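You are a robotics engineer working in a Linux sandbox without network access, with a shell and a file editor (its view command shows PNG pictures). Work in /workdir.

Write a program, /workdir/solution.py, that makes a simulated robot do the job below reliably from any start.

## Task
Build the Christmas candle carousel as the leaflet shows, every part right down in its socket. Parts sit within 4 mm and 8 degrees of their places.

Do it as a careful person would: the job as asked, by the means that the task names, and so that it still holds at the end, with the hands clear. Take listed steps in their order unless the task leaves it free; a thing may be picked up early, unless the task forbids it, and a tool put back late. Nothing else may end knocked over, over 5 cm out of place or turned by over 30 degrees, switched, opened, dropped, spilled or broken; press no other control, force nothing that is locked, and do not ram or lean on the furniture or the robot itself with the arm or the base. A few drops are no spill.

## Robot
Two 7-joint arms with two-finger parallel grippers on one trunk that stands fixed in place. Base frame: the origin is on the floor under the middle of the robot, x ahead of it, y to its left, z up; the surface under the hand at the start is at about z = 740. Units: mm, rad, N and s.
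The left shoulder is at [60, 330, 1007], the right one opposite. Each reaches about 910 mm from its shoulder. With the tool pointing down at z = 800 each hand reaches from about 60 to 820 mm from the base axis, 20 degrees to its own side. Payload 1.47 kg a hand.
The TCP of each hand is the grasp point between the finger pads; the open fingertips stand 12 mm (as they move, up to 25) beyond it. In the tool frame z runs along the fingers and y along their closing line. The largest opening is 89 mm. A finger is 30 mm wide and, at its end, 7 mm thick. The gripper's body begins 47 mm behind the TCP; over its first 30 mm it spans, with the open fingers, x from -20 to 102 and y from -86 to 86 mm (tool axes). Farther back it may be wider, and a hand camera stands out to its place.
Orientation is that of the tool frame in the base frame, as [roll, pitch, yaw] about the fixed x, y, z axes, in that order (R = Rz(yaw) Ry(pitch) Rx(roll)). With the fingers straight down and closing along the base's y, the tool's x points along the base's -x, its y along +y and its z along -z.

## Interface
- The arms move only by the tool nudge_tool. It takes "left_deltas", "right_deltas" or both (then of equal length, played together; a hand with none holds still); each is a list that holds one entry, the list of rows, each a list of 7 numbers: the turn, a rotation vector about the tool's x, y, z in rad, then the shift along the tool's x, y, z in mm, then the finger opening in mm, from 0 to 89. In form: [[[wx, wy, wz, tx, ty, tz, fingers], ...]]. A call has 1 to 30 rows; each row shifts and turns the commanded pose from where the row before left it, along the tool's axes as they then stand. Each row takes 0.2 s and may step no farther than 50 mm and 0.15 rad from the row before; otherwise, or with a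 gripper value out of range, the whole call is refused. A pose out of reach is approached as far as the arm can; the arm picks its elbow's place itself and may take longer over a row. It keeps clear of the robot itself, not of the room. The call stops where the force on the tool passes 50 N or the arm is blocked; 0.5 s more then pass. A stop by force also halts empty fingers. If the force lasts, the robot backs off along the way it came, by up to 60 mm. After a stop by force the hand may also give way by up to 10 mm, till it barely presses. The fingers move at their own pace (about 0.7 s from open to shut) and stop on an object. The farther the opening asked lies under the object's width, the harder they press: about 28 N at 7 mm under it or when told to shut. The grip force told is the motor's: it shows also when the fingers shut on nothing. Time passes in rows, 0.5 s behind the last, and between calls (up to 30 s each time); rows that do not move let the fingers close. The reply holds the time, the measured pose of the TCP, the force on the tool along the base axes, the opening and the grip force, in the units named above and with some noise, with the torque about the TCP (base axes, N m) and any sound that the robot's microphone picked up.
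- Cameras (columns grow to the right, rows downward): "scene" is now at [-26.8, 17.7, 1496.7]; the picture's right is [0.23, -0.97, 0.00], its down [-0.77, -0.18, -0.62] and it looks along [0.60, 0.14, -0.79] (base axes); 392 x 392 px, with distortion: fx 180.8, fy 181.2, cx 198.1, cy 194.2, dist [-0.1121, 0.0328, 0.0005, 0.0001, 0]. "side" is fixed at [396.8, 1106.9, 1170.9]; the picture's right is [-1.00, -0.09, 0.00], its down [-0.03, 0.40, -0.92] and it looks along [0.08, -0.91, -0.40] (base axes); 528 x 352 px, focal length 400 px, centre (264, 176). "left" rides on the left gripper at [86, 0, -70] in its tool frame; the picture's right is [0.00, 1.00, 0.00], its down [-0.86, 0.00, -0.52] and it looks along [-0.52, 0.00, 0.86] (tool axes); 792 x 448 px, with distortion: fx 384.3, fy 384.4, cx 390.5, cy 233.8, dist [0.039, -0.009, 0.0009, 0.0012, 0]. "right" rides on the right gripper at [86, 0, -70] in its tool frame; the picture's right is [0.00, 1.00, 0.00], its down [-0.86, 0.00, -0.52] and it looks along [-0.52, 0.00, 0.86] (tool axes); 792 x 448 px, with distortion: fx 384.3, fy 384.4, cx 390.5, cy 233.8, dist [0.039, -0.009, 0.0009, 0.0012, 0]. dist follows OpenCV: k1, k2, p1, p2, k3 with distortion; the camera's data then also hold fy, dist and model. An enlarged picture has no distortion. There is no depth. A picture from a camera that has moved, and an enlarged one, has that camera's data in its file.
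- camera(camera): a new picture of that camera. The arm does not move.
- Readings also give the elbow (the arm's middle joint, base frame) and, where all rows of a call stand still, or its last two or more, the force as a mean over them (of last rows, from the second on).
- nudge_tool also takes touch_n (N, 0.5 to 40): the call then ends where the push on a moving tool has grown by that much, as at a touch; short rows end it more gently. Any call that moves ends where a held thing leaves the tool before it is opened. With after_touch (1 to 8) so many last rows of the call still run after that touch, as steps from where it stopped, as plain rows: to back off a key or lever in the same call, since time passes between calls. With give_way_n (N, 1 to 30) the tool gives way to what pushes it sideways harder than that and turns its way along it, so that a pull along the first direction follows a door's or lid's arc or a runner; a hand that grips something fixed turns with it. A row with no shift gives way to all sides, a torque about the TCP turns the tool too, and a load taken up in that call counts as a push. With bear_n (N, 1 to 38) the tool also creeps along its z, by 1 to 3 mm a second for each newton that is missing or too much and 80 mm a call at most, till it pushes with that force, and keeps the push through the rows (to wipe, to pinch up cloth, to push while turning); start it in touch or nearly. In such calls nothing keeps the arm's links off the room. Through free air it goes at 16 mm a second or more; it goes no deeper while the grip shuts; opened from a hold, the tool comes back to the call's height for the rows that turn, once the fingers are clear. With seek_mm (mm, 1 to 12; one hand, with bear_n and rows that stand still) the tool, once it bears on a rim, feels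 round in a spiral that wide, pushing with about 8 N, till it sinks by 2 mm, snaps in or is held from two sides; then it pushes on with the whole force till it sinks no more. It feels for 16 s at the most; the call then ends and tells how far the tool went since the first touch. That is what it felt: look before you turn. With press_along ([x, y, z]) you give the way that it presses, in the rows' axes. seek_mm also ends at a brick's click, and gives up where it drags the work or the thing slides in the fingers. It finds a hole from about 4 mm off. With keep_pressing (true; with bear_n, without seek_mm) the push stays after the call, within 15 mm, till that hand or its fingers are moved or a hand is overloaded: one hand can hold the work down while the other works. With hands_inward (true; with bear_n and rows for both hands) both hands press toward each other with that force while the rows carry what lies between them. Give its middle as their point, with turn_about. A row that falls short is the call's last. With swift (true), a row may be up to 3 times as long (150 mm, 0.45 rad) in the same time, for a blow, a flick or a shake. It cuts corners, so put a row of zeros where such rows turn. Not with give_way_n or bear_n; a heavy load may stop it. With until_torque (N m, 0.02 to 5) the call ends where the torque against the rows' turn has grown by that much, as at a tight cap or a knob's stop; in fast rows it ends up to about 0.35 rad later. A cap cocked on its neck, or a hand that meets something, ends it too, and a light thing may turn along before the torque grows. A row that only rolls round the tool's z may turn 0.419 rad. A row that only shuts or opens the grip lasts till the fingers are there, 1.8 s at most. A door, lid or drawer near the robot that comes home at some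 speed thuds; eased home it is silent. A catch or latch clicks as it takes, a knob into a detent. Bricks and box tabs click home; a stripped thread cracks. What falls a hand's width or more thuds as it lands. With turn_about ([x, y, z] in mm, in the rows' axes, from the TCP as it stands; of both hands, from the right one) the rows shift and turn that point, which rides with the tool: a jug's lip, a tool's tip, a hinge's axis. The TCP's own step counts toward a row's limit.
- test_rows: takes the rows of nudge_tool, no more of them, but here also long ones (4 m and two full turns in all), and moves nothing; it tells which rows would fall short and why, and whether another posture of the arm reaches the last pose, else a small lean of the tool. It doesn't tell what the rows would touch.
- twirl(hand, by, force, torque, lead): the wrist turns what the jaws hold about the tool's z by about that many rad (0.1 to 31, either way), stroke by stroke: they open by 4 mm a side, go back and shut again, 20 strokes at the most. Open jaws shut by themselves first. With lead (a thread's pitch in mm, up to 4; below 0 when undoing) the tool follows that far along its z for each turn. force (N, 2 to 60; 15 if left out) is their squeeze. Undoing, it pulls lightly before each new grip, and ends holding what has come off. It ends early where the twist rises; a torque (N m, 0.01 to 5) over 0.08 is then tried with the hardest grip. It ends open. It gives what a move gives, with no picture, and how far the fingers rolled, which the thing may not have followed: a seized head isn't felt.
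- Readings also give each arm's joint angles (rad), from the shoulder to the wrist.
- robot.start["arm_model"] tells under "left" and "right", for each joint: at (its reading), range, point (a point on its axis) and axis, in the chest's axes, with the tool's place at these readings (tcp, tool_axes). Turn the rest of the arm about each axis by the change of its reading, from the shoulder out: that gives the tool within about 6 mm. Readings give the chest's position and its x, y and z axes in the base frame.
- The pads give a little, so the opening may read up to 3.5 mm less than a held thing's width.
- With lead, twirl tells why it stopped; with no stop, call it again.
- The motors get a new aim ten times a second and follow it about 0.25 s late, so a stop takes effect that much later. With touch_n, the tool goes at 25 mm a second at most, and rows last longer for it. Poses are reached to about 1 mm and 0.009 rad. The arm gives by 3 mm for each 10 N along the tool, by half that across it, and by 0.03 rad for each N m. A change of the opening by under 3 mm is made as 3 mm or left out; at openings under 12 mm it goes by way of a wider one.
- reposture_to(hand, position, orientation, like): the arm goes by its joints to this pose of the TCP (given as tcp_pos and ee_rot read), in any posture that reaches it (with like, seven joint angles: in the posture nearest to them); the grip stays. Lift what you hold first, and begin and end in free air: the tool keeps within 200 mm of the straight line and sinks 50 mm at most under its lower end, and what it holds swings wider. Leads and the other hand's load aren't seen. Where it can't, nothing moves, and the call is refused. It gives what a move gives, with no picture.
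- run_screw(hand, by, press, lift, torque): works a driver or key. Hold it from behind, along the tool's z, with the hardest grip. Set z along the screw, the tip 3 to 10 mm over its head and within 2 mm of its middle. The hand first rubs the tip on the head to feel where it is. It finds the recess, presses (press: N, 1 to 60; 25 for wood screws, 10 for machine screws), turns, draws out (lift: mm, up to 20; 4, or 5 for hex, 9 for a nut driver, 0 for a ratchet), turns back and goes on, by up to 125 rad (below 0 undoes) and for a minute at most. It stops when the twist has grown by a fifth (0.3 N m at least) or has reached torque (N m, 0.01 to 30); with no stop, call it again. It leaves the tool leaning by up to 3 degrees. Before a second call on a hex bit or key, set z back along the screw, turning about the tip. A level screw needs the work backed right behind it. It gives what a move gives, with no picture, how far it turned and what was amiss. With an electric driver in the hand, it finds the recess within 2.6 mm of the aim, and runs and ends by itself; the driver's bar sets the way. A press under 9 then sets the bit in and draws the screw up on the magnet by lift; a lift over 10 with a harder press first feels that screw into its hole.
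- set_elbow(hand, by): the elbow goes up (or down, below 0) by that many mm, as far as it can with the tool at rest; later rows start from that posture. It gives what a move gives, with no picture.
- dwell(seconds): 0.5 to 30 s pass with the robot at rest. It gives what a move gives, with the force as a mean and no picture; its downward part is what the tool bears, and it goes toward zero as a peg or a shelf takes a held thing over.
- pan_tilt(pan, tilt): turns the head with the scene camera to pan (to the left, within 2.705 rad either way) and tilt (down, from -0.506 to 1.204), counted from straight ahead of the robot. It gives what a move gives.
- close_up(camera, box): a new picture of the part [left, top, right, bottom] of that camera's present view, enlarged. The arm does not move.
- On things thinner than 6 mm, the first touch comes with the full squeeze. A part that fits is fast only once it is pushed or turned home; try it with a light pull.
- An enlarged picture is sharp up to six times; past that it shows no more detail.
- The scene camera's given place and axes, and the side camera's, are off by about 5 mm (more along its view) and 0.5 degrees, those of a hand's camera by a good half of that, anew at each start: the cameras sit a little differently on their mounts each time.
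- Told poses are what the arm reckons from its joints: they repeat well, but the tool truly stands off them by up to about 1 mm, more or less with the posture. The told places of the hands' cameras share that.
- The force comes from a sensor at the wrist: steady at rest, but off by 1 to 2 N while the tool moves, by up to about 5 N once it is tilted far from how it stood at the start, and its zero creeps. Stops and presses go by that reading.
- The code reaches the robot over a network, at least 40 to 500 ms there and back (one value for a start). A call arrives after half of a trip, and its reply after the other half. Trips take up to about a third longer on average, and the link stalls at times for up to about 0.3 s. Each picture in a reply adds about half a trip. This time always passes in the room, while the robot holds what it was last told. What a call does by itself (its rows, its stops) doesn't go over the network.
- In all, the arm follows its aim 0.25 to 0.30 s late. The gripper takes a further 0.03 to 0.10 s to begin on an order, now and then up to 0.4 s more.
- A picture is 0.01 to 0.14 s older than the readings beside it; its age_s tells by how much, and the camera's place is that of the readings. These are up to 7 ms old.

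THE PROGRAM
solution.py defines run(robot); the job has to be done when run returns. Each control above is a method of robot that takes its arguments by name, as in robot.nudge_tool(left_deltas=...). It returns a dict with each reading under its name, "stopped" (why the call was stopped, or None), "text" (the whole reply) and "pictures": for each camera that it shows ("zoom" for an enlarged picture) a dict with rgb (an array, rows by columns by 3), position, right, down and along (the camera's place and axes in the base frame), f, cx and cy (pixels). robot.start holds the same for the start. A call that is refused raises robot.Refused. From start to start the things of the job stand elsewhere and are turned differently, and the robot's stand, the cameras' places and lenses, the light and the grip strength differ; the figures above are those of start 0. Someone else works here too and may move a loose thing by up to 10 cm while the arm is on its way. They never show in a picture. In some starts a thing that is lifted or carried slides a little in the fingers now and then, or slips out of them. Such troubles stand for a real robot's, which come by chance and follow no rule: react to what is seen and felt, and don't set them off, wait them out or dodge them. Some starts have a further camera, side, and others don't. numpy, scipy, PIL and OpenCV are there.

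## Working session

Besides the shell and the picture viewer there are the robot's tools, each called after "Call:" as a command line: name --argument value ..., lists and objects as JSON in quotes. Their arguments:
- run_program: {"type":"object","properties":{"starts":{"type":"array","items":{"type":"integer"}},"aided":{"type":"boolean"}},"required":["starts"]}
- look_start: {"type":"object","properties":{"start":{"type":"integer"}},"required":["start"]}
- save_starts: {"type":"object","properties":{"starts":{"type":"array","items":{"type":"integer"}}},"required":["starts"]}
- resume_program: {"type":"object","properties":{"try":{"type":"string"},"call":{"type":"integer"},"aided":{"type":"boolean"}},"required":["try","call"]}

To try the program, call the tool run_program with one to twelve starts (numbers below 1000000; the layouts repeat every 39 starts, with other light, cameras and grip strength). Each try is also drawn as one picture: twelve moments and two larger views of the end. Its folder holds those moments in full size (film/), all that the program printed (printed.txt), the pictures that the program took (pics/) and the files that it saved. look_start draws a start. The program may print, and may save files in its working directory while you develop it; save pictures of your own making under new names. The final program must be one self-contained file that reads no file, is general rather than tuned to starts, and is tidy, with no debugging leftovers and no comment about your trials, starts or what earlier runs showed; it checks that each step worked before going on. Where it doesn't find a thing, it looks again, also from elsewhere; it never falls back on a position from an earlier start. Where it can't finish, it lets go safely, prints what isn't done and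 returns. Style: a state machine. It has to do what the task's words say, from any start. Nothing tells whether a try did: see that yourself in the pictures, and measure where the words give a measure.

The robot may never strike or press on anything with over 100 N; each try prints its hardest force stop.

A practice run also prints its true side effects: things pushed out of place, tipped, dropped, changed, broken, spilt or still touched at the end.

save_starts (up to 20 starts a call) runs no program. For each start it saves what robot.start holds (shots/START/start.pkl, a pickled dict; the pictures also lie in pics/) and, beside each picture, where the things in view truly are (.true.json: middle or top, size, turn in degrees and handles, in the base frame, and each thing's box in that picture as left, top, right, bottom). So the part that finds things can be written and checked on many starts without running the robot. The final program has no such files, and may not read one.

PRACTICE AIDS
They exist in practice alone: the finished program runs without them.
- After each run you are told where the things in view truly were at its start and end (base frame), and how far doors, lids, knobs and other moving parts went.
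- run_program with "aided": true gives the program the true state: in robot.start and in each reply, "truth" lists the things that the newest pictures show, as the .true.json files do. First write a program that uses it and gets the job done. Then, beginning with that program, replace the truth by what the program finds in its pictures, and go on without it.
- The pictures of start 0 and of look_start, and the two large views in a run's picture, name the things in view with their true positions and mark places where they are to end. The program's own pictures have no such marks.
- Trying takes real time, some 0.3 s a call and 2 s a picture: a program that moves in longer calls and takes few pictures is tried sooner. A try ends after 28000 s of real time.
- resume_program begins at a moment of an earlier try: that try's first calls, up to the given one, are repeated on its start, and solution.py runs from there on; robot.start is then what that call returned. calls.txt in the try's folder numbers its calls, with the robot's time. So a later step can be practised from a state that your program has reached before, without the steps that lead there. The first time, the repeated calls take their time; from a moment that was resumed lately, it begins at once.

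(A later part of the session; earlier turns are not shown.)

```bash
cd /workdir && cp -r src tmp/src_ctx10a && cat src/a_geom.py src/b_models.py
```

```text
import copy
import enum
import functools
import itertools

import cv2
import numpy as np
from scipy import ndimage, optimize
from scipy.spatial import cKDTree
from scipy.spatial.transform import Rotation

PI = np.pi
X, Y, Z = np.eye(3)


# ---------------------------------------------------------------- rigid motions

def rot(vector):
    return Rotation.from_rotvec(vector).as_matrix()


def rotvec(R):
    return Rotation.from_matrix(R).as_rotvec()


def frame(p=(0, 0, 0), R=None):
    T = np.eye(4)
    T[:3, 3] = p
    if R is not None:
        T[:3, :3] = R
    return T


def flat(x, y, z, yaw=0.0):
    return frame((x, y, z), rot(Z * yaw))


def inv(T):
    return frame(-T[:3, :3].T @ T[:3, 3], T[:3, :3].T)


def apply(T, points):
    return np.asarray(points, float) @ T[:3, :3].T + T[:3, 3]


def carried(poses, points):
    """The points as they lie at each of the poses."""
    return points @ poses[:, :3, :3].transpose(0, 2, 1) + poses[:, None, :3, 3]


def shifted(T, by):
    return frame(T[:3, 3] + by, T[:3, :3])


def turned(T, vector, about):
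    """T turned by a rotation vector about a point."""
    R = rot(vector)
    return frame(about + R @ (T[:3, 3] - about), R @ T[:3, :3])


def unit(v):
    return v / np.maximum(np.linalg.norm(v, axis=-1, keepdims=True), 1e-12)


def norm(v):
    return float(np.linalg.norm(v))


def heading(angle):
    return np.array([np.cos(angle), np.sin(angle), 0.0])


def bearing_of(v):
    return float(np.arctan2(v[1], v[0]))


def wrap(angle, period=2 * PI):
    return (angle + period / 2) % period - period / 2


def angle_between(a, b):
    return float(np.arctan2(norm(np.cross(a, b)), np.dot(a, b)))


def swing(a, b):
    """The shortest rotation vector that takes direction a to b."""
    return unit(np.cross(a, b)) * angle_between(a, b)


# ---------------------------------------------------------------- meshes

class Mesh:
    """Triangles with a material each, and the edges that can show in a picture."""

    def __init__(self, *pieces):
        starts = np.cumsum([0] + [len(p[0]) for p in pieces])
        self.V = np.vstack([p[0] for p in pieces])
        self.pieces = pieces
        self.F = np.vstack([p[1] + s for p, s in zip(pieces, starts)])
        self.material = np.concatenate([np.full(len(p[1]), p[2]) for p in pieces])
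        a, b, c = (self.V[self.F[:, k]] for k in range(3))
        across = np.cross(b - a, c - a)
        self.area = np.linalg.norm(across, axis=1) / 2
        self.normal = unit(across)
        faces = {}
        for k, (i, j, m) in enumerate(self.F):
            if self.area[k] > 1e-6:
                for edge in ((i, j), (j, m), (m, i)):
                    faces.setdefault((min(edge), max(edge)), []).append(k)
        self.E = np.array(list(faces))
        self.sides = np.array([(f[0], f[-1]) for f in faces.values()])
        bend = np.sum(self.normal[self.sides[:, 0]] * self.normal[self.sides[:, 1]], 1)
        self.crease = (bend < 0.8) | (self.sides[:, 0] == self.sides[:, 1])
        self.middle = (self.V.min(0) + self.V.max(0)) / 2
        self.radius = np.linalg.norm(self.V - self.middle, axis=1).max()
        self.samples = {}

    def surface(self, spacing):
        """Points spread over the surface, with the face that each lies on."""
        if spacing not in self.samples:
            random = np.random.default_rng(0)
            count = int(12 * self.area.sum() / spacing ** 2) + 1
            face = random.choice(len(self.F), count, p=self.area / self.area.sum())
            points = np.einsum('nk,nkd->nd', random.dirichlet([1, 1, 1], count), self.V[self.F[face]])
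            _, keep = np.unique(np.round(points / spacing), axis=0, return_index=True)
            self.samples[spacing] = points[keep], face[keep]
        return self.samples[spacing]


def lathe(profile, material, at=(0, 0), n=32):
    """A solid of revolution; the profile (radius, z) runs outward along the bottom and then up."""
    a = np.arange(n) * 2 * PI / n
    grow = 2 / (1 + np.cos(PI / n))
    V = np.vstack([np.c_[at[0] + grow * r * np.cos(a), at[1] + grow * r * np.sin(a), np.full(n, z)]
                   for r, z in profile])
    i, j = np.arange(n), (np.arange(n) + 1) % n
    F = []
    for k in range(len(profile) - 1):
        low, high = k * n, k * n + n
        if profile[k][0] == 0:
            F.append(np.c_[np.full(n, low), high + j, high + i])
        elif profile[k + 1][0] == 0:
            F.append(np.c_[low + i, low + j, np.full(n, high)])
        else:
            F += [np.c_[low + i, low + j, high + j], np.c_[low + i, high + j, high + i]]
    return V, np.vstack(F), material


def prism(outline, low, high, material, T=np.eye(4)):
    """An upright prism on a counter-clockwise outline that can be seen whole from its middle."""
    outline = np.asarray(outline, float)
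    n = len(outline)
    ring = np.vstack([outline, outline.mean(0)])
    V = np.vstack([np.c_[ring, np.full(n + 1, low)], np.c_[ring, np.full(n + 1, high)]])
    i, j, m = np.arange(n), (np.arange(n) + 1) % n, np.full(n, n)
    up = n + 1
    F = np.vstack([np.c_[m, j, i], np.c_[i, j, j + up], np.c_[i, j + up, i + up], np.c_[m, i, j] + up])
    return apply(T, V), F, material


def block(xs, ys, zs, material, T=np.eye(4)):
    return prism([(xs[0], ys[0]), (xs[1], ys[0]), (xs[1], ys[1]), (xs[0], ys[1])], *zs, material, T)


def patch(outline, z, material, T=np.eye(4)):
    """A mark on a face that looks up, such as a stripe or the mouth of a hole."""
    n = len(outline)
    V = np.c_[np.asarray(outline, float), np.full(n, z)]
    return apply(T, V), np.c_[np.zeros(n - 2, int), np.arange(1, n - 1), np.arange(2, n)], material


def ring_of(radius, count, phase=0.0):
    return [radius * heading(phase + 2 * PI * k / count)[:2] for k in range(count)]


# ---------------------------------------------------------------- the parts (mm, in their own axes)

TABLE, WOOD, RED, BROWN, BRASS, WHITE, FIR, DARK = range(8)

SOCKET_RADIUS, CUP_RADIUS, RING_RADIUS, HOLE_RADIUS = 69.0, 85.0, 31.0, 21.0
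SHAFT_TOP = 185.0
NECK = 5.8 * Z
BLADE = frame(NECK, rot(X * np.radians(28)))


def square(x, y, half):
    return [(x - half, y - half), (x + half, y - half), (x + half, y + half), (x - half, y + half)]


def base_mesh():
    socket = [(11, 20), (11, 32.7), (10, 33.7), (4.15, 33.7), (4.15, 21)]
    cup = [(13.5, 20), (13.5, 20.7), (9.9, 20.7), (9.9, 36), (8.25, 36), (7.6, 35), (7.6, 21)]
    return Mesh(lathe([(0, 0), (100, 0), (100, 16.8), (97, 20), (0, 20)], BROWN, n=64),
                lathe([(8, 20), (8, 42), (4.2, 42), (2.6, 40), (2.6, 21)], BRASS, n=24),
                *[lathe(socket, RED, at, n=24) for at in ring_of(SOCKET_RADIUS, 4, PI / 4)],
                *[lathe(cup, BRASS, at, n=24) for at in ring_of(CUP_RADIUS, 4)])


def shaft():
    return lathe([(2.35, 60.7), (2.35, SHAFT_TOP - 0.8), (1.6, SHAFT_TOP), (0, SHAFT_TOP)], BRASS, n=16)


def turntable_mesh():
    ring = [(14.05, 30), (14.05, 36.4), (12.4, 36.4), (12.0, 35.6), (12.0, 30)]
    return Mesh(lathe([(0, 0), (1.7, 0), (2.4, 0.8), (2.4, 24)], BRASS, n=12),
                lathe([(0, 24), (48, 24), (48, 29.2), (47.2, 30), (0, 30)], WHITE, n=48),
                lathe([(6.9, 30), (6.9, 58.5), (5, 60.7), (0, 60.7)], WOOD, n=24),
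                shaft(), *[lathe(ring, RED, at) for at in ring_of(RING_RADIUS, 3)])


def tree_mesh():
    crown = [(8.8, 10.3), (13.45, 13.2), (13.45, 17.1), (9.8, 25.5), (11.45, 26.3), (11.45, 30.3),
             (8, 39), (9, 41.3), (9, 43.7), (0.75, 59), (0, 59)]
    return Mesh(lathe([(0, 0), (11.1, 0), (11.1, 8.3), (8.8, 10.3)], WOOD, n=24), lathe(crown, FIR, n=24))


def post_mesh():
    half = [(0, 0), (2.8, 0), (4, 1.2), (4, 12), (8, 12), (8, 20), (5.5, 24.2), (7.85, 29), (5.9, 34.5),
            (6.95, 50), (7.35, 67)]
    return Mesh(lathe(half + [(r, 134 - z) for r, z in half[-2::-1]], WOOD, n=20))


def cross_mesh():
    def boss(hole, radius, at=(0, 0)):
        return lathe([(hole, 12), (hole, 0), (radius, 0), (radius, 12), (hole, 12)], RED, at, n=24)

    arms = [block((11, 60), (-8, 8), (0.1, 11.9), RED, flat(0, 0, 0, PI / 4 + k * PI / 2)) for k in range(4)]
    return Mesh(boss(2.8, 15), *arms, *[boss(4.35, 12.5, at) for at in ring_of(SOCKET_RADIUS, 4, PI / 4)])


def candle_mesh():
    return Mesh(lathe([(0, 0), (6, 0), (6.9, 1), (6.9, 66.9), (4, 70), (0, 70)], RED, n=20),
                lathe([(0.6, 70), (0.6, 77), (0, 77)], WHITE, n=6))


def hub_mesh():
    holes = [patch(square(HOLE_RADIUS, 0, 3.12), 20.02, DARK, flat(0, 0, 0, k * PI / 3)) for k in range(6)]
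    return Mesh(lathe([(0, 0), (28, 0), (28, 20), (0, 20)], WOOD, n=48), *holes)


def vane_mesh():
    half = [(30, 11.05), (84.4, 22), (91.4, 21.1), (96.7, 17.3), (99.45, 12.4), (100.15, 7.5)]
    stripe = [(80.1, -17), (87.1, -18), (87.1, 18), (80.1, 17)]
    return Mesh(block((-3.03, 3.03), (-3.03, 3.03), (-13.5, 0), WOOD),
                block((-3.65, 33.8), (-3.95, 3.95), (0, 11.65), WOOD),
                prism([(x, -y) for x, y in half] + half[::-1], -0.95, 0.95, WOOD, BLADE),
                *[patch(stripe, 0.98, RED, BLADE @ frame(R=rot(X * side))) for side in (0, PI)])


def post_rack_mesh():
    return Mesh(block((-90.3, 90.3), (-42.7, 42.7), (0, 18), WOOD))


def vane_rack_mesh():
    return Mesh(block((-90.4, 90.4), (-25.4, 25.4), (0, 22), WOOD))


def stand_mesh():
    return Mesh(block((-37.7, 37.7), (-37.7, 37.7), (0, 24), WOOD))


def leaflet_mesh():
    board = frame((0, 0, 1), rot(-Y * np.radians(60)))
    return Mesh(block((0, 193), (-210, 210), (0, 2), WHITE), block((0, 297), (-210, 210), (-3, 1), WHITE, board))


def fingertip(gap):
    """How far the fingertips stand beyond the TCP at this opening."""
    return float(np.sqrt(54.9 ** 2 - (gap / 2 - 9) ** 2)) - 29.9


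def finger_boxes(gap):
    """One finger's pad, blade, backing, pivot and link, then the other's, as (x, y, z) spans in the tool frame."""
    tip, inner = fingertip(gap) - 0.4, gap / 2
    one = [((-14.3, 14.3), (inner, inner + 2), (tip - 37, tip - 1.2)),
           ((-15, 15), (inner + 2, inner + 7.1), (tip - 37, tip)),
           ((-10, 10), (inner + 7.1, inner + 13.3), (tip - 37, tip - 12.3)),
           ((-15, 15), (inner, inner + 22), (tip - 56, tip - 35)),
           ((-15, 15), (inner, 55 + 0.36 * gap), (-75, tip - 54))]
    return one + [(xs, (-ys[1], -ys[0]), zs) for xs, ys, zs in one]


def finger_mesh(gap, grow=0.0, pieces=5):
    return Mesh(*[block(*np.add(spans, (-grow, grow)), DARK)
                  for k, spans in enumerate(finger_boxes(gap)) if k % 5 < pieces])


class Kind:
    """A kind of thing: its shape, how many there are, and the ways in which it may stand or lie.

    period is the turn about its own z that leaves it the same (0 if any does). Each rest is a
    rotation and the height at which the thing is best seen from above when it rests so.
    """

    def __init__(self, name, mesh, count, period, rests, slots=()):
        self.name, self.mesh, self.count, self.period, self.slots = name, mesh, count, period, slots
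        self.rests = [(self.resting(Rotation.from_euler('xyz', (roll, pitch, 0), degrees=True).as_matrix()), height)
                      for roll, pitch, height in rests]

    def resting(self, R):
        return frame((0, 0, -np.min(self.mesh.V @ R[2])), R)


TREE = Kind('tree', tree_mesh(), 3, 0, [(0, 0, 20), (0, 99, 15)])
POST = Kind('post', post_mesh(), 4, 0, [(0, 90, 10)])
CANDLE = Kind('candle', candle_mesh(), 4, 0, [(0, 0, 20), (0, 90, 10)])
VANE = Kind('vane', vane_mesh(), 6, 2 * PI, [(-29.4, 10, 12), (-85.7, -9.5, 12), (152, 5.3, 6)])
CROSS = Kind('cross', cross_mesh(), 1, PI / 2, [(0, 0, 10)])
HUB = Kind('hub', hub_mesh(), 1, PI / 3, [(0, 0, 20)])
TURNTABLE = Kind('turntable', turntable_mesh(), 1, 2 * PI / 3, [(0, 0, 30), (0, 26.6, 25), (0, 106.4, 40)])
BASE = Kind('base', base_mesh(), 1, PI / 2, [(0, 0, 20)])
POST_RACK = Kind('post rack', post_rack_mesh(), 1, PI, [(0, 0, 20)],
                 [(kind, frame((x, y, z))) for kind, z in ((POST, 7), (CANDLE, 5))
                  for x in (-69, -23, 23, 69) for y in (-24, 24)])
VANE_RACK = Kind('vane rack', vane_rack_mesh(), 1, PI, [(0, 0, 20)],
                 [(VANE, flat(x, 18 * side, 22.2, side * PI / 2)) for x in (-64, 0, 64) for side in (-1, 1)])
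STAND = Kind('stand', stand_mesh(), 1, PI / 2, [(0, 0, 20)])
LEAFLET = Kind('leaflet', leaflet_mesh(), 1, 2 * PI, [(0, 0, 0)])


class Seats:
    """Where a kind of part goes: the kind that holds it, the poses in that one's axes, and how deep it goes in."""

    def __init__(self, holder, poses, depth):
        self.holder, self.poses, self.depth = holder, poses, depth


SEATS = {
    TURNTABLE: Seats(BASE, [frame((0, 0, 20))], 22),
    TREE: Seats(TURNTABLE, [frame((*at, 30)) for at in ring_of(RING_RADIUS, 3)], 6.4),
    POST: Seats(BASE, [frame((*at, 21.7)) for at in ring_of(SOCKET_RADIUS, 4, PI / 4)], 12),
    CROSS: Seats(BASE, [frame((0, 0, 143.7))], 12),
    CANDLE: Seats(BASE, [frame((*at, 20)) for at in ring_of(CUP_RADIUS, 4)], 16),
    HUB: Seats(CROSS, [frame((0, 0, 47.3))], 14),
    VANE: Seats(HUB, [flat(0, 0, 0, k * PI / 3) @ frame((HOLE_RADIUS, 0, 20.1)) for k in range(6)], 13.5)}
```

```bash
cd /workdir && cat src/c_fit.py
```

```text
# ---------------------------------------------------------------- pictures and edge fitting

# Colours against the table's green: the logarithms of red / green, blue / green and brightness.
SWATCHES = np.array([
    (TABLE, 0, 0, 0), (TABLE, 0, 0, 0.3), (TABLE, -0.02, -0.03, -0.5), (TABLE, 0, -0.05, -1),
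    (WOOD, 0.35, -0.11, 0.5), (WOOD, 0.4, -0.2, 0.1), (WOOD, 0.38, -0.24, -0.4),
    (RED, 0.8, 0.16, 0), (RED, 1.2, 0.15, -0.6), (RED, 0.6, 0.15, 0.2), (RED, 0.9, 0.1, -1),
    (BROWN, 0.62, -0.22, -0.15), (BROWN, 0.55, -0.1, 0.05), (BROWN, 0.68, -0.25, -0.8),
    (BRASS, 0.42, -0.9, 0), (BRASS, 0.38, -0.6, 0.3), (BRASS, 0.4, -0.7, -0.7),
    (WHITE, 0.24, 0.13, 0.6), (WHITE, 0.24, 0.13, 0.1),
    (FIR, -0.42, -0.37, -0.45), (FIR, -0.3, -0.3, -0.9),
    (DARK, 0.22, 0.14, -1.2), (DARK, 0.22, 0.14, -0.6)])


class Camera:
    """What has been learnt about a hand camera: how it sits on its mount and how it sees the table."""

    def __init__(self, mount):
        self.mount, self.correction = mount, np.eye(4)
        self.greens = []

    def note_green(self, rgb):
        red, green, blue = np.log(rgb[::8, ::8].reshape(-1, 3) + 4.0).T
        table = (green - (red + blue) / 2 > 0.1) & (green > max(np.median(green) - 0.5, 3.5)) & (green > red - 0.02)
        if table.mean() > 0.15:
            self.greens.append([np.median(c[table]) for c in (red, green, blue)])

    def materials(self, rgb):
        """The likeliest material at each pixel."""
        level = np.log(cv2.GaussianBlur(rgb.astype(np.float32), (0, 0), 0.8) + 4) - np.median(self.greens, 0)
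        colour = level @ np.array([[1, 0, 0], [-1, -1, 0.3], [0, 1, 0]])
        swatches = SWATCHES[:, 1:] * [1, 1, 0.3]
        return SWATCHES[np.argmax(colour @ swatches.T - 0.5 * np.sum(swatches ** 2, 1), -1), 0].astype(np.uint8)


class View:
    """An undistorted picture from a hand camera, with the poses of the camera and the fingers."""

    def __init__(self, picture, camera, tool, gap, load=()):
        self.rgb = np.ascontiguousarray(picture['rgb'])
        self.f = picture['f']
        self.centre = np.array([picture['cx'], picture['cy']]) - 0.5
        self.size = np.array(self.rgb.shape[1::-1])
        self.told, self.camera, self.tool, self.gap = tool @ camera.mount, camera, tool, gap
        self.screens = [(finger_mesh(gap, 1.2), tool), *load]
        self.blurs = {}

    @property
    def T(self):
        return self.told @ self.camera.correction

    def materials(self):
        return self.camera.materials(self.rgb)

    def cover(self, bodies):
        """For each material, the pixels in which it shows on these bodies."""
        masks = np.zeros((DARK + 1, *self.rgb.shape[:2]), np.uint8)
        for mesh, pose in bodies:
            for vertices, _, material in mesh.pieces:
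                seen = apply(inv(self.T) @ pose, vertices)
                if seen[:, 2].max() > 20:
                    seen[:, 2] = np.maximum(seen[:, 2], 10)
                    outline = cv2.convexHull(np.round(self.pixels(seen)).astype(np.int32))
                    cv2.fillConvexPoly(masks[material], outline, 1)
        return masks > 0

    def pixels(self, seen):
        return self.f * seen[..., :2] / np.maximum(seen[..., 2:], 1.0) + self.centre

    def project(self, points):
        return self.pixels(apply(inv(self.T), points))

    def inside(self, uv, border=0):
        return np.all((uv >= border) & (uv <= self.size - 1 - border), axis=-1)

    def on_level(self, uv, z):
        """Where the rays of these pixels meet the level z."""
        xy = (np.asarray(uv, float) - self.centre) / self.f
        ray = np.concatenate([xy, np.ones_like(xy[..., :1])], -1) @ self.T[:3, :3].T
        return self.T[:3, 3] + ray * (z - self.T[2, 3]) / np.minimum(ray[..., 2:], -0.02)

    def scale_at(self, point):
        """Pixels to the millimetre."""
        return self.f / max(apply(inv(self.T), point)[2], 20.0)

    def sample(self, uv, blur):
        if blur not in self.blurs:
            smooth = cv2.GaussianBlur(self.rgb.astype(np.float32), (0, 0), blur)
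            self.blurs[blur] = np.sqrt(smooth / (smooth.mean() + 1) + 0.05)
        return np.stack([ndimage.map_coordinates(self.blurs[blur][..., k], [uv[..., 1], uv[..., 0]],
                                                 order=1, mode='nearest') for k in range(3)], -1)

    def hidden(self, seen, bodies):
        """Which of these points, in camera axes, lie behind one of the bodies (mesh, pose)."""
        out = np.zeros(len(seen), bool)
        ray = seen[:, :2] / seen[:, 2:]
        for mesh, pose in bodies if len(seen) else ():
            T = inv(self.T) @ pose
            middle = apply(T, mesh.middle)
            if np.linalg.norm(np.cross(unit(seen), middle), axis=1).min() > mesh.radius:
                continue
            corners = apply(T, mesh.V)[mesh.F]
            normal = mesh.normal @ T[:3, :3].T
            level = np.sum(normal * corners[:, 0], 1)
            front = (level < 0) & (corners[..., 2].min(1) > 5)
            corners, normal, level = corners[front], normal[front], level[front]
            shape = corners[..., :2] / corners[..., 2:]
            low, high = shape.min(1), shape.max(1)
            i, k = np.nonzero((ray[:, None, 0] >= low[:, 0]) & (ray[:, None, 0] <= high[:, 0])
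                              & (ray[:, None, 1] >= low[:, 1]) & (ray[:, None, 1] <= high[:, 1]))
            d = shape[k] - ray[i, None]
            e = np.roll(d, -1, axis=1)
            within = np.all(d[..., 0] * e[..., 1] - d[..., 1] * e[..., 0] <= 0, axis=1)
            toward = np.sum(normal[k] * seen[i], 1)
            before = (toward - level[k] < -0.25)
            out[i[within & before]] = True
        return out


def contour(view, mesh, pose, others=(), count=500):
    """Visible points of the mesh's outline and creases: edge, place along it, point and direction."""
    T = inv(view.T) @ pose
    eye = inv(T)[:3, 3]
    front = np.sum(mesh.normal * (eye - mesh.V[mesh.F[:, 0]]), 1) > 0
    one, two = front[mesh.sides[:, 0]], front[mesh.sides[:, 1]]
    edges = np.nonzero((one != two) | (mesh.crease & one))[0]
    ends = view.pixels(apply(T, mesh.V[mesh.E[edges]]))
    length = np.minimum(np.linalg.norm(ends[:, 1] - ends[:, 0], axis=1), 3000) + 1e-9
    run = np.cumsum(length)
    marks = np.arange(1.0, run[-1], max(run[-1] / (2 * count), 3.0))
    k = np.searchsorted(run, marks)
    edge, along = edges[k], 1 - (run[k] - marks) / length[k]
    a, b = mesh.V[mesh.E[edge, 0]], mesh.V[mesh.E[edge, 1]]
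    points = a + (b - a) * along[:, None]
    seen = apply(T, points)
    keep = np.nonzero((seen[:, 2] > 20) & view.inside(view.pixels(seen), 4))[0]
    keep = keep[~view.hidden(seen[keep], [(mesh, pose), *others, *view.screens])]
    return edge[keep], along[keep], points[keep], unit(b - a)[keep]


def edge_normals(view, pose, points, directions):
    uv = view.project(apply(pose, points))
    tangent = unit(view.project(apply(pose, points + 0.1 * directions)) - uv)
    return uv, np.c_[-tangent[:, 1], tangent[:, 0]]


def find_edges(view, uv, normal, reach):
    """The offset of the likeliest picture edge along each normal, and how clear it is (0 to 1)."""
    pitch = max(0.5, reach / 14)
    blur = 1.0 if reach < 8 else 1.6
    offsets = np.arange(-np.ceil(reach / pitch) - 2, np.ceil(reach / pitch) + 2.5) * pitch
    tangent = np.c_[normal[:, 1], -normal[:, 0]]
    line = uv[:, None] + offsets[:, None] * normal[:, None]
    colour = sum(view.sample(line + side * tangent[:, None], blur) for side in (-1.5, 0, 1.5)) / 3
    slope = np.linalg.norm(colour[:, 2:] - colour[:, :-2], axis=2) / (2 * pitch)
    left, mid, right = slope[:, :-2], slope[:, 1:-1], slope[:, 2:]
    offsets = offsets[2:-2]
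    merit = np.where((mid >= left) & (mid > right), np.sqrt(mid), 0) / (1 + 2 * (offsets / reach) ** 2)
    rows, best = np.arange(len(uv)), merit.argmax(1)
    a, b, c = left[rows, best], mid[rows, best], right[rows, best]
    found = offsets[best] + pitch * np.clip((a - c) / np.minimum(2 * (a - 2 * b + c), -1e-9), -0.5, 0.5)
    clear = np.clip((b - 0.006) / 0.02, 0, 1) * (merit[rows, best] > 0)
    return found, clear


def edge_misses(view, seen, normal, target):
    """By how many pixels each point misses its edge, and how that changes as the point moves."""
    depth = seen[:, 2:]
    slope = np.c_[normal, -np.sum(normal * seen[:, :2] / depth, 1)] * view.f / depth
    return np.sum(normal * (target - view.pixels(seen)), 1), slope


class Fit:
    """A fitted pose and the edges that its outline met.

    share tells how much of the outline was found, crosswise how much of what runs across the picture.
    """

    def __init__(self, pose, share=0.0, crosswise=0.0, points=0, matches=()):
        self.pose, self.share, self.crosswise, self.points, self.matches = pose, share, crosswise, points, matches


def fit_pose(mesh, pose, views, spread, reach=3.0, others=(), pivot=None, expected=None, axes=np.eye(3)):
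    """Moves the pose until the mesh's edges lie on the pictures' edges.

    spread holds how far the pose may lie from the expected one: three turns (rad) and three
    shifts (mm) of the pivot along the axes. reach (mm) is how far edges are sought at first.
    """
    pivot = mesh.middle if pivot is None else pivot
    expected = pose if expected is None else expected
    axes = np.kron(np.eye(2), axes)
    prior = axes @ np.diag(1 / np.asarray(spread, float) ** 2) @ axes.T
    for width in (reach, reach * 0.7, reach * 0.45, reach * 0.25, reach * 0.12, 0, 0):
        matches = []
        for view in views:
            _, _, points, directions = contour(view, mesh, pose, others)
            if len(points):
                uv, normal = edge_normals(view, pose, points, directions)
                pixels = max(width * view.scale_at(apply(pose, pivot)), 2.5)
                found, clear = find_edges(view, uv, normal, pixels)
                matches.append((view, points, normal, uv + found[:, None] * normal, clear, pixels))
        if not matches:
            return Fit(pose)
        for _ in range(4):
            centre = apply(pose, pivot)
            information = prior.copy()
            pull = prior @ np.r_[rotvec(expected[:3, :3] @ pose[:3, :3].T), apply(expected, pivot) - centre]
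            met = []
            for view, points, normal, target, clear, pixels in matches:
                world = apply(pose, points)
                miss, slope = edge_misses(view, apply(inv(view.T), world), normal, target)
                slope = slope @ view.T[:3, :3].T
                J = np.c_[np.cross(world - centre, slope), slope]
                scale = pixels / 3.5
                weight = clear / (1 + (miss / scale) ** 2) ** 2 / (2 * scale) ** 2
                information += J.T @ (J * weight[:, None])
                pull += J.T @ (miss * weight)
                met.append((clear > 0.1) & (np.abs(miss) < max(1.4, 0.2 * view.scale_at(centre))))
            step = np.linalg.solve(information, pull)
            pose = shifted(turned(pose, step[:3], centre), step[3:])
    met, across = np.concatenate(met), np.concatenate([match[2][:, 1] ** 2 for match in matches])
    return Fit(pose, met.mean(), met @ across / (across.sum() + 3), len(met), matches)


def slide_to_edges(view, mesh, pose, spread, reach, others=()):
    """Shifts the pose by up to reach mm across the picture, to where its outline meets most edges."""
    _, _, points, directions = contour(view, mesh, pose, others, count=200)
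    if len(points) < 10:
        return pose
    uv, normal = edge_normals(view, pose, points, directions)
    centre = apply(pose, points).mean(0)
    pixels = reach * view.scale_at(centre)
    pitch = max(1.0, pixels / 16)
    smooth = cv2.GaussianBlur(view.rgb.astype(np.float32), (0, 0), max(1.0, 0.6 * pitch))
    smooth = np.sqrt(smooth / (smooth.mean() + 1) + 0.05)
    gy, gx = np.gradient(smooth, axis=(0, 1))
    steps = np.arange(-np.ceil(pixels / pitch), np.ceil(pixels / pitch) + 1) * pitch
    grid = np.array(list(itertools.product(steps, steps)))
    u, v = np.moveaxis(np.clip(np.round(uv + grid[:, None]).astype(int), 0, view.size - 1), -1, 0)
    across = np.linalg.norm(gx[v, u] * normal[:, :1] + gy[v, u] * normal[:, 1:], axis=-1)
    along = np.linalg.norm(gx[v, u] * normal[:, 1:] - gy[v, u] * normal[:, :1], axis=-1)
    score = np.clip(across - along, 0, 0.05 / max(1.0, 0.6 * pitch)).mean(1)
    best = grid[np.argmax(score * (1 - 0.1 * np.sum(grid ** 2, 1) / pixels ** 2))]
    J = (view.project(centre + np.eye(3)) - view.project(centre)).T
    cover = np.diag(np.asarray(spread[3:], float) ** 2)
    return shifted(pose, cover @ J.T @ np.linalg.solve(J @ cover @ J.T + 0.25 * np.eye(2), best))
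```

```bash
cd /workdir && sed -n 1,290p src/f_plan.py
```

```text
# ---------------------------------------------------------------- keeping clear

# The gripper's palm, body, plug, camera bracket and camera, on the side of positive y.
HAND_BOXES = [((-20, 20), (0, 52), (-75, -47)), ((-38, 38), (0, 54), (-150, -75)), ((-56, -30), (0, 18), (-123, -81)),
              ((38, 90), (0, 9), (-125, -88)), ((74, 114), (0, 24), (-102, -64))]
FAR = 30.0
TALLEST = 260.0


def hand_boxes(gap):
    return np.array(finger_boxes(gap)[:5] + HAND_BOXES, np.float32)


def hand_corners(gap):
    corners = np.array([corner for box in hand_boxes(gap) for corner in itertools.product(*box)])
    return np.vstack([corners, corners * [1, -1, 1]])


def within(points, low, high):
    return np.logical_and.reduce([(points[:, d] > low[d]) & (points[:, d] < high[d]) for d in range(3)])


def hand_distance(poses, gap, cloud):
    """How near the hand comes to a cloud of points at each pose, up to FAR."""
    boxes, corners = hand_boxes(gap), carried(poses, hand_corners(gap))
    low, high = boxes[..., 0], boxes[..., 1]
    cloud = cloud[within(cloud, corners.min((0, 1)) - FAR, corners.max((0, 1)) + FAR)]
    out = np.full(len(poses), FAR)
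    for k, pose in enumerate(poses):
        local = ((cloud - pose[:3, 3]) @ pose[:3, :3]).astype(np.float32)
        local[:, 1] = np.abs(local[:, 1])
        local = local[within(local, low.min(0) - FAR, high.max(0) + FAR)]
        if len(local):
            squares = sum(np.maximum(np.maximum(low[:, d, None] - local[:, d], local[:, d] - high[:, d, None]), 0) ** 2
                          for d in range(3))
            out[k] = min(FAR, np.sqrt(squares.min()))
    return out


def arm_spheres(kinematics, q):
    """Centres and radii of spheres that enclose the arm and its hand; the first two are at the shoulder."""
    R, p, points, axes = kinematics.forward(q)
    shoulder, elbow, wrist = points[:, 1], points[:, 3], points[:, 5]
    forearm = axes[:, 4] * np.sign(np.sum(axes[:, 4] * (wrist - elbow), 1))[:, None]
    spheres = [(shoulder, 100), (shoulder - 150 * Z, 80), ((shoulder + elbow) / 2, 95), (elbow, 100)]
    spheres += [(wrist - d * forearm, 58) for d in (0, 60, 120, 180, 240)]
    spheres += [(wrist + d * axes[:, 5], 50) for d in (-45, 45)]
    spheres += [(p - d * R[:, :, 2], 46) for d in (175, 225, 265)]
    spheres += [(p + R @ at, radius) for at, radius in (((0, 0, -90), 90), ((90, 0, -85), 40), ((0, 0, -10), 60))]
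    return np.stack([centre for centre, _ in spheres], 1), np.array([radius for _, radius in spheres])


class Obstacles:
    """What one arm has to keep clear of: the things on the table, the table, walls behind it and the other arm.

    The other arm is taken to be parked, unless its joints are given.
    """

    def __init__(self, scene, arm, *without, other_joints=None):
        self.arm = arm
        self.cloud = scene.cloud(*without)
        self.level = TABLE_Z if scene.things else TABLE_Z + TALLEST
        self.tree = cKDTree(self.cloud)
        across = np.array([-np.inf, np.inf]) if scene.table is None else scene.table[:, 1]
        self.walls = (across.min() - 100, across.max() + 100)
        other_joints = arm.other.parked if other_joints is None else other_joints
        centres, self.other_radii = arm_spheres(arm.other.kinematics, other_joints[None])
        self.other = centres[0]

    def room(self, q):
        """The room round the arm's links in each posture."""
        centres, radii = arm_spheres(self.arm.kinematics, q)
        apart = np.linalg.norm(centres[:, :, None] - self.other, axis=3) - radii[:, None] - self.other_radii
        own = np.linalg.norm(centres[:, 9:, None] - centres[:, None, :2], axis=3) - radii[9:, None] - radii[:2]
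        walls = np.minimum(centres[..., 1] - self.walls[0], self.walls[1] - centres[..., 1]) - radii
        links = centres[:, 2:-3]
        things = np.minimum(self.tree.query(links, distance_upper_bound=100 + FAR)[0], links[..., 2] - self.level)
        return np.minimum.reduce([apart.min((1, 2)) - 20, own.min((1, 2)), walls.min(1), (things - radii[2:-3]).min(1)])

    def hand(self, poses, gap):
        return hand_distance(poses, gap, self.cloud)

    def load(self, poses, points):
        """The room round points that ride with the tool."""
        world = carried(poses, points)
        return np.minimum(self.tree.query(world, distance_upper_bound=FAR)[0], world[..., 2] - TABLE_Z).min(1)


def height_over_table(poses, gap):
    return carried(poses, hand_corners(gap))[..., 2].min(1) - TABLE_Z


# ---------------------------------------------------------------- ways through the air

class Way:
    """Plans a way from one posture to another, as low and short as is safe, on straight lines of the joints."""

    def __init__(self, obstacles, start, goal, gap, load=None):
        self.obstacles, self.kinematics, self.gap, self.load = obstacles, obstacles.arm.kinematics, gap, load
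        self.ends = np.array([start, goal])
        self.probes = np.array([(0, 0, 25), (110, 0, -70)] + ([] if load is None else [load[load[:, 2].argmax()]]))
        self.end_room, self.end_trace = self.room(self.ends), self.trace(self.ends)
        self.margin = 22

    def trace(self, q):
        return carried(self.kinematics.poses(q), self.probes)

    def room(self, q):
        obstacles, poses = self.obstacles, self.kinematics.poses(q)
        amounts = [obstacles.room(q), obstacles.hand(poses, self.gap),
                   height_over_table(poses, self.gap) + TABLE_Z - obstacles.level]
        if self.load is not None:
            amounts.append(obstacles.load(poses, self.load))
        return np.minimum.reduce(amounts)

    def is_free(self, a, b):
        """Whether the way keeps its margin; near the ends it may be as tight as they are."""
        length = np.linalg.norm(np.diff(self.trace(np.linspace(a, b, 9)), axis=0), axis=2).sum(0).max()
        q = np.linspace(a, b, int(length / 12) + 3)
        for part in (q[2::5], q):
            away = np.linalg.norm(self.trace(part)[:, None] - self.end_trace, axis=3).max(2)
            needed = np.min(np.minimum(0.75 * self.end_room, self.end_room) - 0.5 + away * self.margin / 180, axis=1)
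            if np.any(self.room(part) < np.minimum(needed, self.margin)):
                return False
        return True

    def moved(self, q, shifts):
        """The postures that the arm freely gets to from this one by shifting the tool, each with its shift."""
        pose = self.kinematics.poses(q[None])[0]
        found, reached = self.kinematics.solve([shifted(pose, by) for by in shifts], np.tile(q, (len(shifts), 1)))
        return [(found[k], shifts[k]) for k in np.nonzero(reached)[0] if self.is_free(q, found[k])]

    def exits(self, q):
        pose = self.kinematics.poses(q[None])[0]
        inward = unit((self.kinematics.shoulder - pose[:3, 3]) * [1, 1, 0])
        shifts = [up * Z + side for up in (0, 45, 90, 140, 200, 270, 340) if pose[2, 3] + up < 1200 or up == 0
                  for side in (0 * Z, -70 * pose[:3, 2], 60 * inward, 150 * inward)]
        return [(q, 0 * Z)] + self.moved(q, shifts[1:])

    def over(self):
        """A way up from the start, across, and down to the goal."""
        start, goal = self.ends
        if self.is_free(start, goal):
            return [goal]
        pairs = sorted(itertools.product(self.exits(start), self.exits(goal)),
                       key=lambda pair: np.hypot(norm(pair[0][1]), norm(pair[1][1])))
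        return next(([a, b, goal] for (a, _), (b, _) in pairs[:200] if self.is_free(a, b)), None)

    def around(self):
        """A way that is felt out from both ends in random steps, for a hand that is hemmed in."""
        random = np.random.default_rng(0)
        trees = [[[q]] for q in self.ends]
        for k in range(160):
            tree = trees[k % 2]
            path = tree[random.integers(len(tree))]
            tree += [path + [q] for q, _ in self.moved(path[-1], random.normal((0, 0, 40), 55, (2, 3)))]
            out, back = (max(paths[-4:], key=lambda path: self.trace(path[-1][None])[0, 0, 2]) for paths in trees)
            if self.is_free(out[-1], back[-1]):
                return out[1:] + back[::-1]
        return None

    def plan(self):
        """The postures to go through, or None."""
        if self.end_room[1] < 0:
            return None
        way = self.over()
        self.margin = 10
        return way or self.over() or self.around()


# ---------------------------------------------------------------- grips

class Grip:
    """Where the tool stands in a part's axes, how wide the part is there, and how poor a hold that is.

    then is the grip that comes of this one when the fingers shut: a part that is pinched askew rolls.
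    """

    def __init__(self, pose, width, opening, cost, then=None):
        self.pose, self.width, self.opening, self.cost, self.then = pose, width, opening, cost, then or self


# For each kind: the points to pinch, the camera's azimuths there, the widest that the pads may meet,
# and how much wider the fingers open.
PINCHES = {
    BASE: ([(0, 0, 34)], [0], 16.5, 14),
    TURNTABLE: ([(0, 0, z) for z in (167, 130, 90)], [0], 5, 16),
    TREE: ([(0, 0, z) for z in (15, 22, 28)], [0], 27.5, 10),
    POST: ([(0, 0, z) for z in (113, 67)], [0], 16.5, 12),
    CROSS: ([(*(33 * heading(PI / 4))[:2], 6)], [PI / 4, -3 * PI / 4], 16.5, 12),
    CANDLE: ([(0, 0, z) for z in (56, 45)], [0], 14.5, 11),
    HUB: ([(0, 0, 10)], [0], 56.5, 14),
    VANE: ([(x, 0, 6) for x in (11, 6)], [PI, 0], 8.2, 8)}
LIFT = 45.0
LEANS = (-75, -60, -45, -30, -20, -10, 0, 10, 20, 30, 45, 60, 75, 90)


@functools.lru_cache(maxsize=None)
def grips_of(kind):
    """The sound grips on a kind of part, best first."""
    pinches, azimuths, widest, extra = PINCHES[kind]
    points = kind.mesh.surface(2 if kind is BASE else 1)[0]
    coarse = kind.mesh.surface(3)[0]
    found = []
    for pinch, azimuth, lean, depth in itertools.product(pinches, azimuths, LEANS, (17, 12, 8, 5, 3, 1.5, 0, -2, -4)):
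        R = tool_axes(azimuth, np.radians(lean))
        tip = fingertip(widest) - 1.6
        pose = frame(pinch - R[:, 2] * (tip - depth), R)
        x, y, z = apply(inv(pose), points).T
        inset = np.minimum.reduce([14.3 - np.abs(x), tip - z, z - tip + 35])
        between = (inset > 0) & (np.abs(y) < widest / 2 + extra / 2)
        width = 2 * np.abs(y[between]).max(initial=0)
        touch = between & (np.abs(y) > width / 2 - 0.3)
        nearby = (inset > -2) & (np.abs(y) < widest / 2 + extra / 2)
        if (0.8 * widest < width < widest and inset[touch].max() > 2.5 and 2 * np.abs(y[nearby]).max() < width + 0.4
                and hand_distance(pose[None], width + extra, coarse)[0] > 3.4):
            cost = 4 / inset[touch].max() + 8 / (np.hypot(np.ptp(x[touch]), np.ptp(z[touch])) + 3)
            cost += (lean / 40) ** 2 + 0.3 * pinches.index(pinch) + (kind is VANE) * 1.5 * azimuths.index(azimuth)
            found.append(Grip(pose, width, width + extra, cost))
    kept = []
    for grip in best_first(found):
        if all(np.abs((grip.pose - other.pose) * [20, 20, 20, 1]).max() > 1.4 for other in kept):
            kept.append(grip)
    return kept


def best_first(options):
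    return sorted(options, key=lambda option: option.cost)


def cheapest(options):
    return next(iter(best_first(option for option in options if option and option.cost < np.inf)), None)


def fitting_grips(kind):
    """The grips for fitting a part in; those are poor in which it hides its tip or its seat from the camera."""
    def blind(grip):
        camera = apply(grip.pose, (86, 0, -70))[0]
        looks_level = (grip.pose[:3, :3] @ (-0.52, 0, 0.86))[2] > -0.6
        return {VANE: camera > -48, TREE: camera < 20 or looks_level}.get(kind, looks_level)

    return best_first(Grip(grip.pose, grip.width, grip.opening, grip.cost + 6 * blind(grip)) for grip in grips_of(kind))


def askew(grip, roll, pin_up):
    """A grip on a vane's neck that is taken up with the fingers rolled about the neck."""
    square_on = turned(grip.pose, X * PI * pin_up, NECK)
    pose = turned(square_on, X * np.radians(roll), NECK)
    neck = VANE.mesh.surface(1)[0]
    _, y, z = apply(inv(pose), neck[neck[:, 0] < 29]).T
    width = 2 * np.abs(y[z < fingertip(grip.width) + 1]).max()
    cost = grip.cost + 0.5 + (roll / 35) ** 4
    return Grip(pose, width, width + 8, cost, Grip(square_on, grip.width, width + 8, cost))


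def carrying_grips(thing):
    """The grips that do for a short carry from one place on the table to another."""
    grips = grips_of(thing.kind)
    if thing.kind is not VANE:
        return grips
    rolled = [askew(grip, roll, thing.pin_up) for grip in grips for roll in (-15, 15, 30, 42)]
    return best_first(rolled if thing.pin_up else grips + rolled)


def flipping_grips():
    """The grips on a vane that lies pin up in which the fingers point well toward its blade."""
    return best_first(askew(grip, roll, True) for grip in grips_of(VANE) for roll in (15, 28)
                      if grip.pose[0, 0] < 0 and 0.45 < grip.pose[0, 2] < 0.75)


def equivalents(kind, pose):
    """The poses that a hand cannot tell from this one."""
    if kind is VANE:
        return [pose]
    if kind is CROSS:
        return [pose @ flat(0, 0, 0, k * PI / 2) for k in range(4)]
    if pose[2, 2] < 0.99:
        pose = pose @ flat(0, 0, 0, bearing_of(pose[2, :3]))
    flips = [np.eye(4), frame((0, 0, 134), rot(Y * PI))] if kind is POST and abs(pose[2, 2]) < 0.9 else [np.eye(4)]
    return [pose @ flip @ flat(0, 0, 0, k * PI / 12) for flip in flips for k in range(24)]


def upward(tool):
    """The direction in the plane between the fingers that is nearest to straight up."""
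    across = tool[..., :3, 1]
    return unit(Z - across * across[..., 2:])
```

```bash
cd /workdir && sed -n 291,540p src/f_plan.py
```

```text
class Stance:
    """A tool pose at a part, and the pose and posture from which the hand comes down to it.

    index tells which of the part's poses it is for.
    """

    def __init__(self, index, part, tool, hover, posture, cost):
        self.index, self.part, self.tool, self.hover, self.posture, self.cost = index, part, tool, hover, posture, cost


def stances(obstacles, parts, grip, rise, penalties=0.0, margin=2.5, best_only=True):
    """The ways to have this grip on a part in these poses, coming from rise mm above, best first."""
    arm = obstacles.arm
    kinematics = arm.kinematics
    tools = np.array(parts) @ grip.pose
    low = np.minimum(height_over_table(tools, grip.width), height_over_table(tools, grip.opening))
    wrist = np.linalg.norm(tools[:, :3, 3] - 247 * tools[:, :3, 2] - kinematics.shoulder, axis=1)
    k = np.nonzero((low > margin / 2) & (wrist < 740 - 2 * margin) & (tools[:, 2, 2] < -0.15))[0]
    if len(k):
        k = k[obstacles.hand(tools[k], grip.opening) > margin]
    if len(k) == 0:
        return []
    hovers = tools[k].copy()
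    hovers[:, :3, 3] += rise * upward(hovers)
    q, reached = kinematics.solve(tools[k])
    above, reached_above = kinematics.solve(hovers, q, rounds=10)
    mishaps = sum(np.abs((tools - pose) * [60, 60, 60, 1]).max((1, 2)) < 20 for pose in arm.mishaps)
    cost = np.maximum(kinematics.strain(q), kinematics.strain(above))
    cost += (1.5 / np.maximum(low, 1) + 3 * mishaps + penalties)[k]
    found = []
    for j in sorted(np.nonzero(reached & reached_above)[0], key=lambda j: cost[j]):
        if best_only and found and cost[j] + 0.2 > found[0].cost:
            break
        line = np.linspace(tools[k[j]], hovers[j], int(rise / 12) + 2)
        room = min(obstacles.hand(line, grip.opening).min(), obstacles.room(np.array([q[j], above[j]])).min())
        if room > margin:
            found.append(Stance(k[j], parts[k[j]], tools[k[j]], hovers[j], above[j], cost[j] + 8 / room - 8 / FAR))
            found.sort(key=lambda stance: stance.cost)
    return found


class Transfer:
    def __init__(self, thing, arm, grip, pick, place):
        self.thing, self.arm, self.grip, self.pick, self.place = thing, arm, grip, pick, place
        self.cost = grip.cost + pick.cost + place.cost


def plan_transfer(scene, arms, thing, grips, goals, rise, penalties=0.0):
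    """The best way for one hand to take a thing and put it in one of the goal poses, or None."""
    best = None
    sources = equivalents(thing.kind, thing.pose)
    obstacles = {arm: Obstacles(scene, arm, thing) for arm in arms}
    for grip, arm in itertools.product(grips, arms):
        if best and best.cost < 1.5 * grip.cost + 0.5 * (best.cost - best.grip.cost) - 0.5 * best.grip.cost:
            break
        for pick in stances(obstacles[arm], sources, grip, LIFT)[:1]:
            for place in stances(obstacles[arm], goals, grip.then, rise, penalties)[:1]:
                best = cheapest([best, Transfer(thing, arm, grip, pick, place)])
    return best


def free_spots(scene, thing, radius):
    """A grid of places on the table, and the room round a circle of this radius at each."""
    low, high = scene.table.min(0), scene.table.max(0)
    grid = np.array(list(itertools.product(np.arange(low[0], high[0], 12), np.arange(low[1], high[1], 12))))
    room = cKDTree(scene.cloud(thing)[:, :2]).query(grid)[0]
    return grid, np.minimum(room, [scene.on_table(spot) + 15 for spot in grid]) - radius


def distances(arms, spots):
    return [np.linalg.norm(spots - arm.kinematics.shoulder[:2], axis=1) for arm in arms]


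def table_poses(scene, arms, thing, rest):
    """Free poses just over the table for a thing that rests so, twelve turns at each place."""
    middle = apply(rest, thing.kind.mesh.middle) * [1, 1, 0]
    grid, room = free_spots(scene, thing, np.linalg.norm((apply(rest, thing.kind.mesh.V) - middle)[:, :2], axis=1).max())
    far = distances(arms, grid)
    merit = np.minimum(room, 45) - 0.25 * sum(np.maximum(0, d - 560) + np.maximum(0, 420 - d) for d in far)
    merit[room < 8] = -np.inf
    spots = []
    while len(spots) < 6 and merit.max() > -np.inf:
        spots.append(grid[merit.argmax()])
        merit[np.linalg.norm(grid - spots[-1], axis=1) < 90] = -np.inf
    return [flat(*spot, TABLE_Z, k * PI / 6) @ frame(-middle) @ rest for spot in spots for k in range(12)]


def relay_rests(thing):
    """The ways in which a thing may be set down for a fresh grip: as it came, or else lying as it does now."""
    rests = [rest for rest, _ in thing.kind.rests]
    if thing.kind is VANE:
        return rests[-1:] if thing.pin_up else rests[:1]
    return rests if thing.kind in (TREE, CANDLE) and thing.pose[2, 2] < 0.9 else rests[:1]


def plan_relay(scene, arms, thing, rest, grips, goals, rise):
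    """Poses in which to set a thing down so that a hand can go on to the goals, and the cost of going on."""
    kind = thing.kind
    poses = table_poses(scene, arms, thing, rest)
    costs = np.full(len(poses), np.inf)
    for arm in arms if poses else ():
        obstacles, useful = Obstacles(scene, arm, thing), 0
        for grip in grips:
            for place in stances(obstacles, goals, grip.then, rise)[:1]:
                picks = stances(obstacles, poses, grip, LIFT, best_only=False)
                useful += bool(picks)
                for pick in picks:
                    costs[pick.index] = min(costs[pick.index], grip.cost + pick.cost + place.cost)
            if useful == 3:
                break
    if kind.period == 0 and rest[2, 2] > 0.999 or kind in (HUB, TURNTABLE):
        costs = np.repeat(costs.reshape(-1, 12).min(1), 12)
    if thing.pin_up:
        poses = [pose @ inv(rest) @ kind.resting(rot(X * PI)) for pose in poses]
    return [shifted(pose, 2 * Z) for pose, cost in zip(poses, costs) if cost < np.inf], costs[costs < np.inf]


def on_blade_poses(scene, arms, thing):
    """Poses in which a vane stands on its blade's tip, leaning over a free place where it can lie pin down."""
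    standing = shifted(VANE.resting(rot(Y * np.radians(70))), (85, 0, 3))
    return [flat(*pose[:2, 3], TABLE_Z, bearing_of(pose[:3, 0])) @ standing
            for pose in table_poses(scene, arms, thing, VANE.rests[0][0])]


def swing_down(stance):
    """The tool's track that lays a standing vane down, dragging its tip a little, and the vane's last pose."""
    pinch = NECK + 9 * X
    start, ahead = apply(stance.part, pinch), unit(stance.part[:3, 0] * [1, 1, 0])
    across, length = np.cross(Z, ahead), 90.0
    first, last = np.arccos(-stance.part[2, 0]), np.radians(78)
    track = []
    for share in np.linspace(0, 1, 9):
        angle = first + share * (last - first)
        back = length * (np.sin(angle) - np.sin(first)) + 25 * np.sqrt(share)
        down = length * (np.cos(first) - np.cos(angle)) + 3
        track.append(shifted(turned(stance.tool, across * share * np.radians(55), start), -back * ahead - down * Z))
    lying = turned(stance.part, -across * (last - first), start)
    return np.array(track), shifted(lying, apply(track[-1] @ inv(stance.tool), start) - start)


def track_cost(obstacles, track, posture, gap, margin):
    """How awkward it is for the hand to follow a track from this posture; infinite if it cannot."""
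    kinematics, postures = obstacles.arm.kinematics, [posture]
    for pose in track:
        (posture,), (reached,) = kinematics.solve([pose], postures[-1:], rounds=10)
        if not reached or np.abs(posture - postures[-1]).max() > 0.5:
            return np.inf
        postures.append(posture)
    room = min(obstacles.hand(track, gap).min(), obstacles.room(np.array(postures)).min())
    return kinematics.strain(np.array(postures)).max() + 30 / room if room > margin else np.inf


def plan_flip(scene, arms, arm, grip):
    """The best stance from which to swing the held vane down, or None."""
    obstacles = Obstacles(scene, arm, arm.held)
    options = stances(obstacles, on_blade_poses(scene, arms, arm.held), grip, LIFT, best_only=False)
    for stance in options:
        stance.cost += track_cost(obstacles, swing_down(stance)[0], stance.posture, grip.opening, 10)
    return cheapest(options)


def slide_shifts(scene, arms, thing):
    """The free ways over the table for a lying part, those first that end in the open and within easy reach."""
    points, others = thing.points(3), cKDTree(scene.cloud(thing))

    def room(by):
        clear = others.query(points + by, distance_upper_bound=40)[0].min()
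        return min(40, clear, scene.on_table(thing.middle + by) - thing.kind.mesh.radius)

    def merit(by):
        far = np.min(distances(arms, (thing.middle + by)[None, :2]))
        return room(by) - 0.3 * max(0, far - 680) - 0.05 * norm(by)

    shifts = [length * heading(k * PI / 8) for length in (50, 100, 150) for k in range(16)]
    least = min(room(0 * Z) - 1, 8)
    free = [by for by in shifts if all(room(d * unit(by)) > least for d in np.arange(8, norm(by), 12))]
    return sorted(free, key=merit, reverse=True)


def rough_grip(thing, square_on, spot, turn):
    """The grip with the tool turned so about a spot, as low as the table allows, or None if it would miss the part."""
    points = thing.points(2)
    for opening in (22, 34, 46, 60):
        low = min(height_over_table(square_on[None], gap)[0] for gap in (18, opening))
        then = shifted(square_on, Z * max(0, 1.5 - low))
        tool = turned(then, Z * turn, spot)
        if hand_distance(np.linspace(tool, shifted(tool, 24 * upward(tool)), 3), opening, points).min() > 3:
            x, y, z = apply(inv(tool), points).T
            bite = np.minimum(15 - np.abs(x), fingertip(opening) - z)[np.abs(y) < opening / 2].max(initial=0)
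            cost = 8 / max(bite, 0.1) + 3 * turn ** 2 + 2 * (1 + tool[2, 2]) + 6 * tool[2, 1] ** 2 + opening / 40
            then = Grip(inv(thing.pose) @ then, 18, opening, cost)
            return Grip(inv(thing.pose) @ tool, 18, opening, cost, then) if bite > 1.5 else None
    return None


def rough_grips(thing):
    """Grips that only do to draw a lying part along. Those that are taken askew turn it as the fingers shut."""
    vane = thing.kind is VANE
    spots = [NECK + 14 * X, NECK + 52 * X] if vane else np.outer((0.4, 1, 1.6), thing.kind.mesh.middle)
    along = bearing_of(thing.pose[:3, 0 if vane else 2])
    grips = []
    for spot, azimuth, lean, roll in itertools.product(apply(thing.pose, spots), (along, along + PI),
                                                       np.arange(-2, 7) / 5, (0, -0.3, 0.3, -0.55, 0.55)):
        R = tool_axes(azimuth, lean, roll)
        square_on = frame(spot - R @ (-8 * np.sign(lean), 0, fingertip(18) - 7), R)
        grips += [rough_grip(thing, square_on, spot, turn) for turn in (0, -0.45, 0.45, -0.9, 0.9)]
    return best_first(filter(None, grips))


def plan_slide(scene, arms, thing):
    """The best way to pinch a lying part anyhow and draw it to a better place, or None."""
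    obstacles = [Obstacles(scene, arm, thing) for arm in arms]
    starts = []
    for grip, around in itertools.product(rough_grips(thing), obstacles):
        pinched = thing.pose @ grip.pose @ inv(grip.then.pose)
        for start in stances(around, [thing.pose], grip, LIFT) if len(starts) < 40 else ():
            start.cost += 4 * (around.tree.query(apply(pinched, thing.kind.mesh.V))[0].min() < 4)
            starts.append((around, grip, start, pinched))
    starts.sort(key=lambda entry: entry[1].cost + entry[2].cost)
    for by in slide_shifts(scene, arms, thing)[:8]:
        plans = []
        for around, grip, start, pinched in starts[:16]:
            track = np.linspace(start.tool, shifted(start.tool, by), 12)
            cost = track_cost(around, track, start.posture, grip.opening, 2.5)
            end = Stance(0, shifted(pinched, by), track[-1], None, None, cost)
            plans.append(Transfer(thing, around.arm, grip, start, end))
        if cheapest(plans):
            return cheapest(plans)
    return None


def better_base_poses(scene, arms):
    """Poses of the base that both hands would reach clearly better than where it stands, or none."""
    base = scene.one(BASE)
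    grid, room = free_spots(scene, base, 100)
    spots = np.vstack([base.pose[:2, 3], grid[room > 12]])
    left, right = distances(arms, spots)
    cost = np.maximum(0, np.minimum(left, right) - 580) / 10 + np.maximum(0, left - 590) / 25
    cost += np.clip((right - 600) / 30, 0, 2.5) + np.maximum(0, 450 - np.minimum(left, right)) / 20
    cost[1:] += 1.5 + 25 / room[room > 12] + np.linalg.norm(spots[1:] - spots[0], axis=1) / 50
    best = cost.argmin()
    if best == 0:
        return []
    nearer = arms[int(right[best] < left[best])].kinematics.shoulder
    return [flat(*spots[best], TABLE_Z, bearing_of(spots[best] - nearer[:2]) + PI / 4 + k * PI / 2) for k in range(4)]
```

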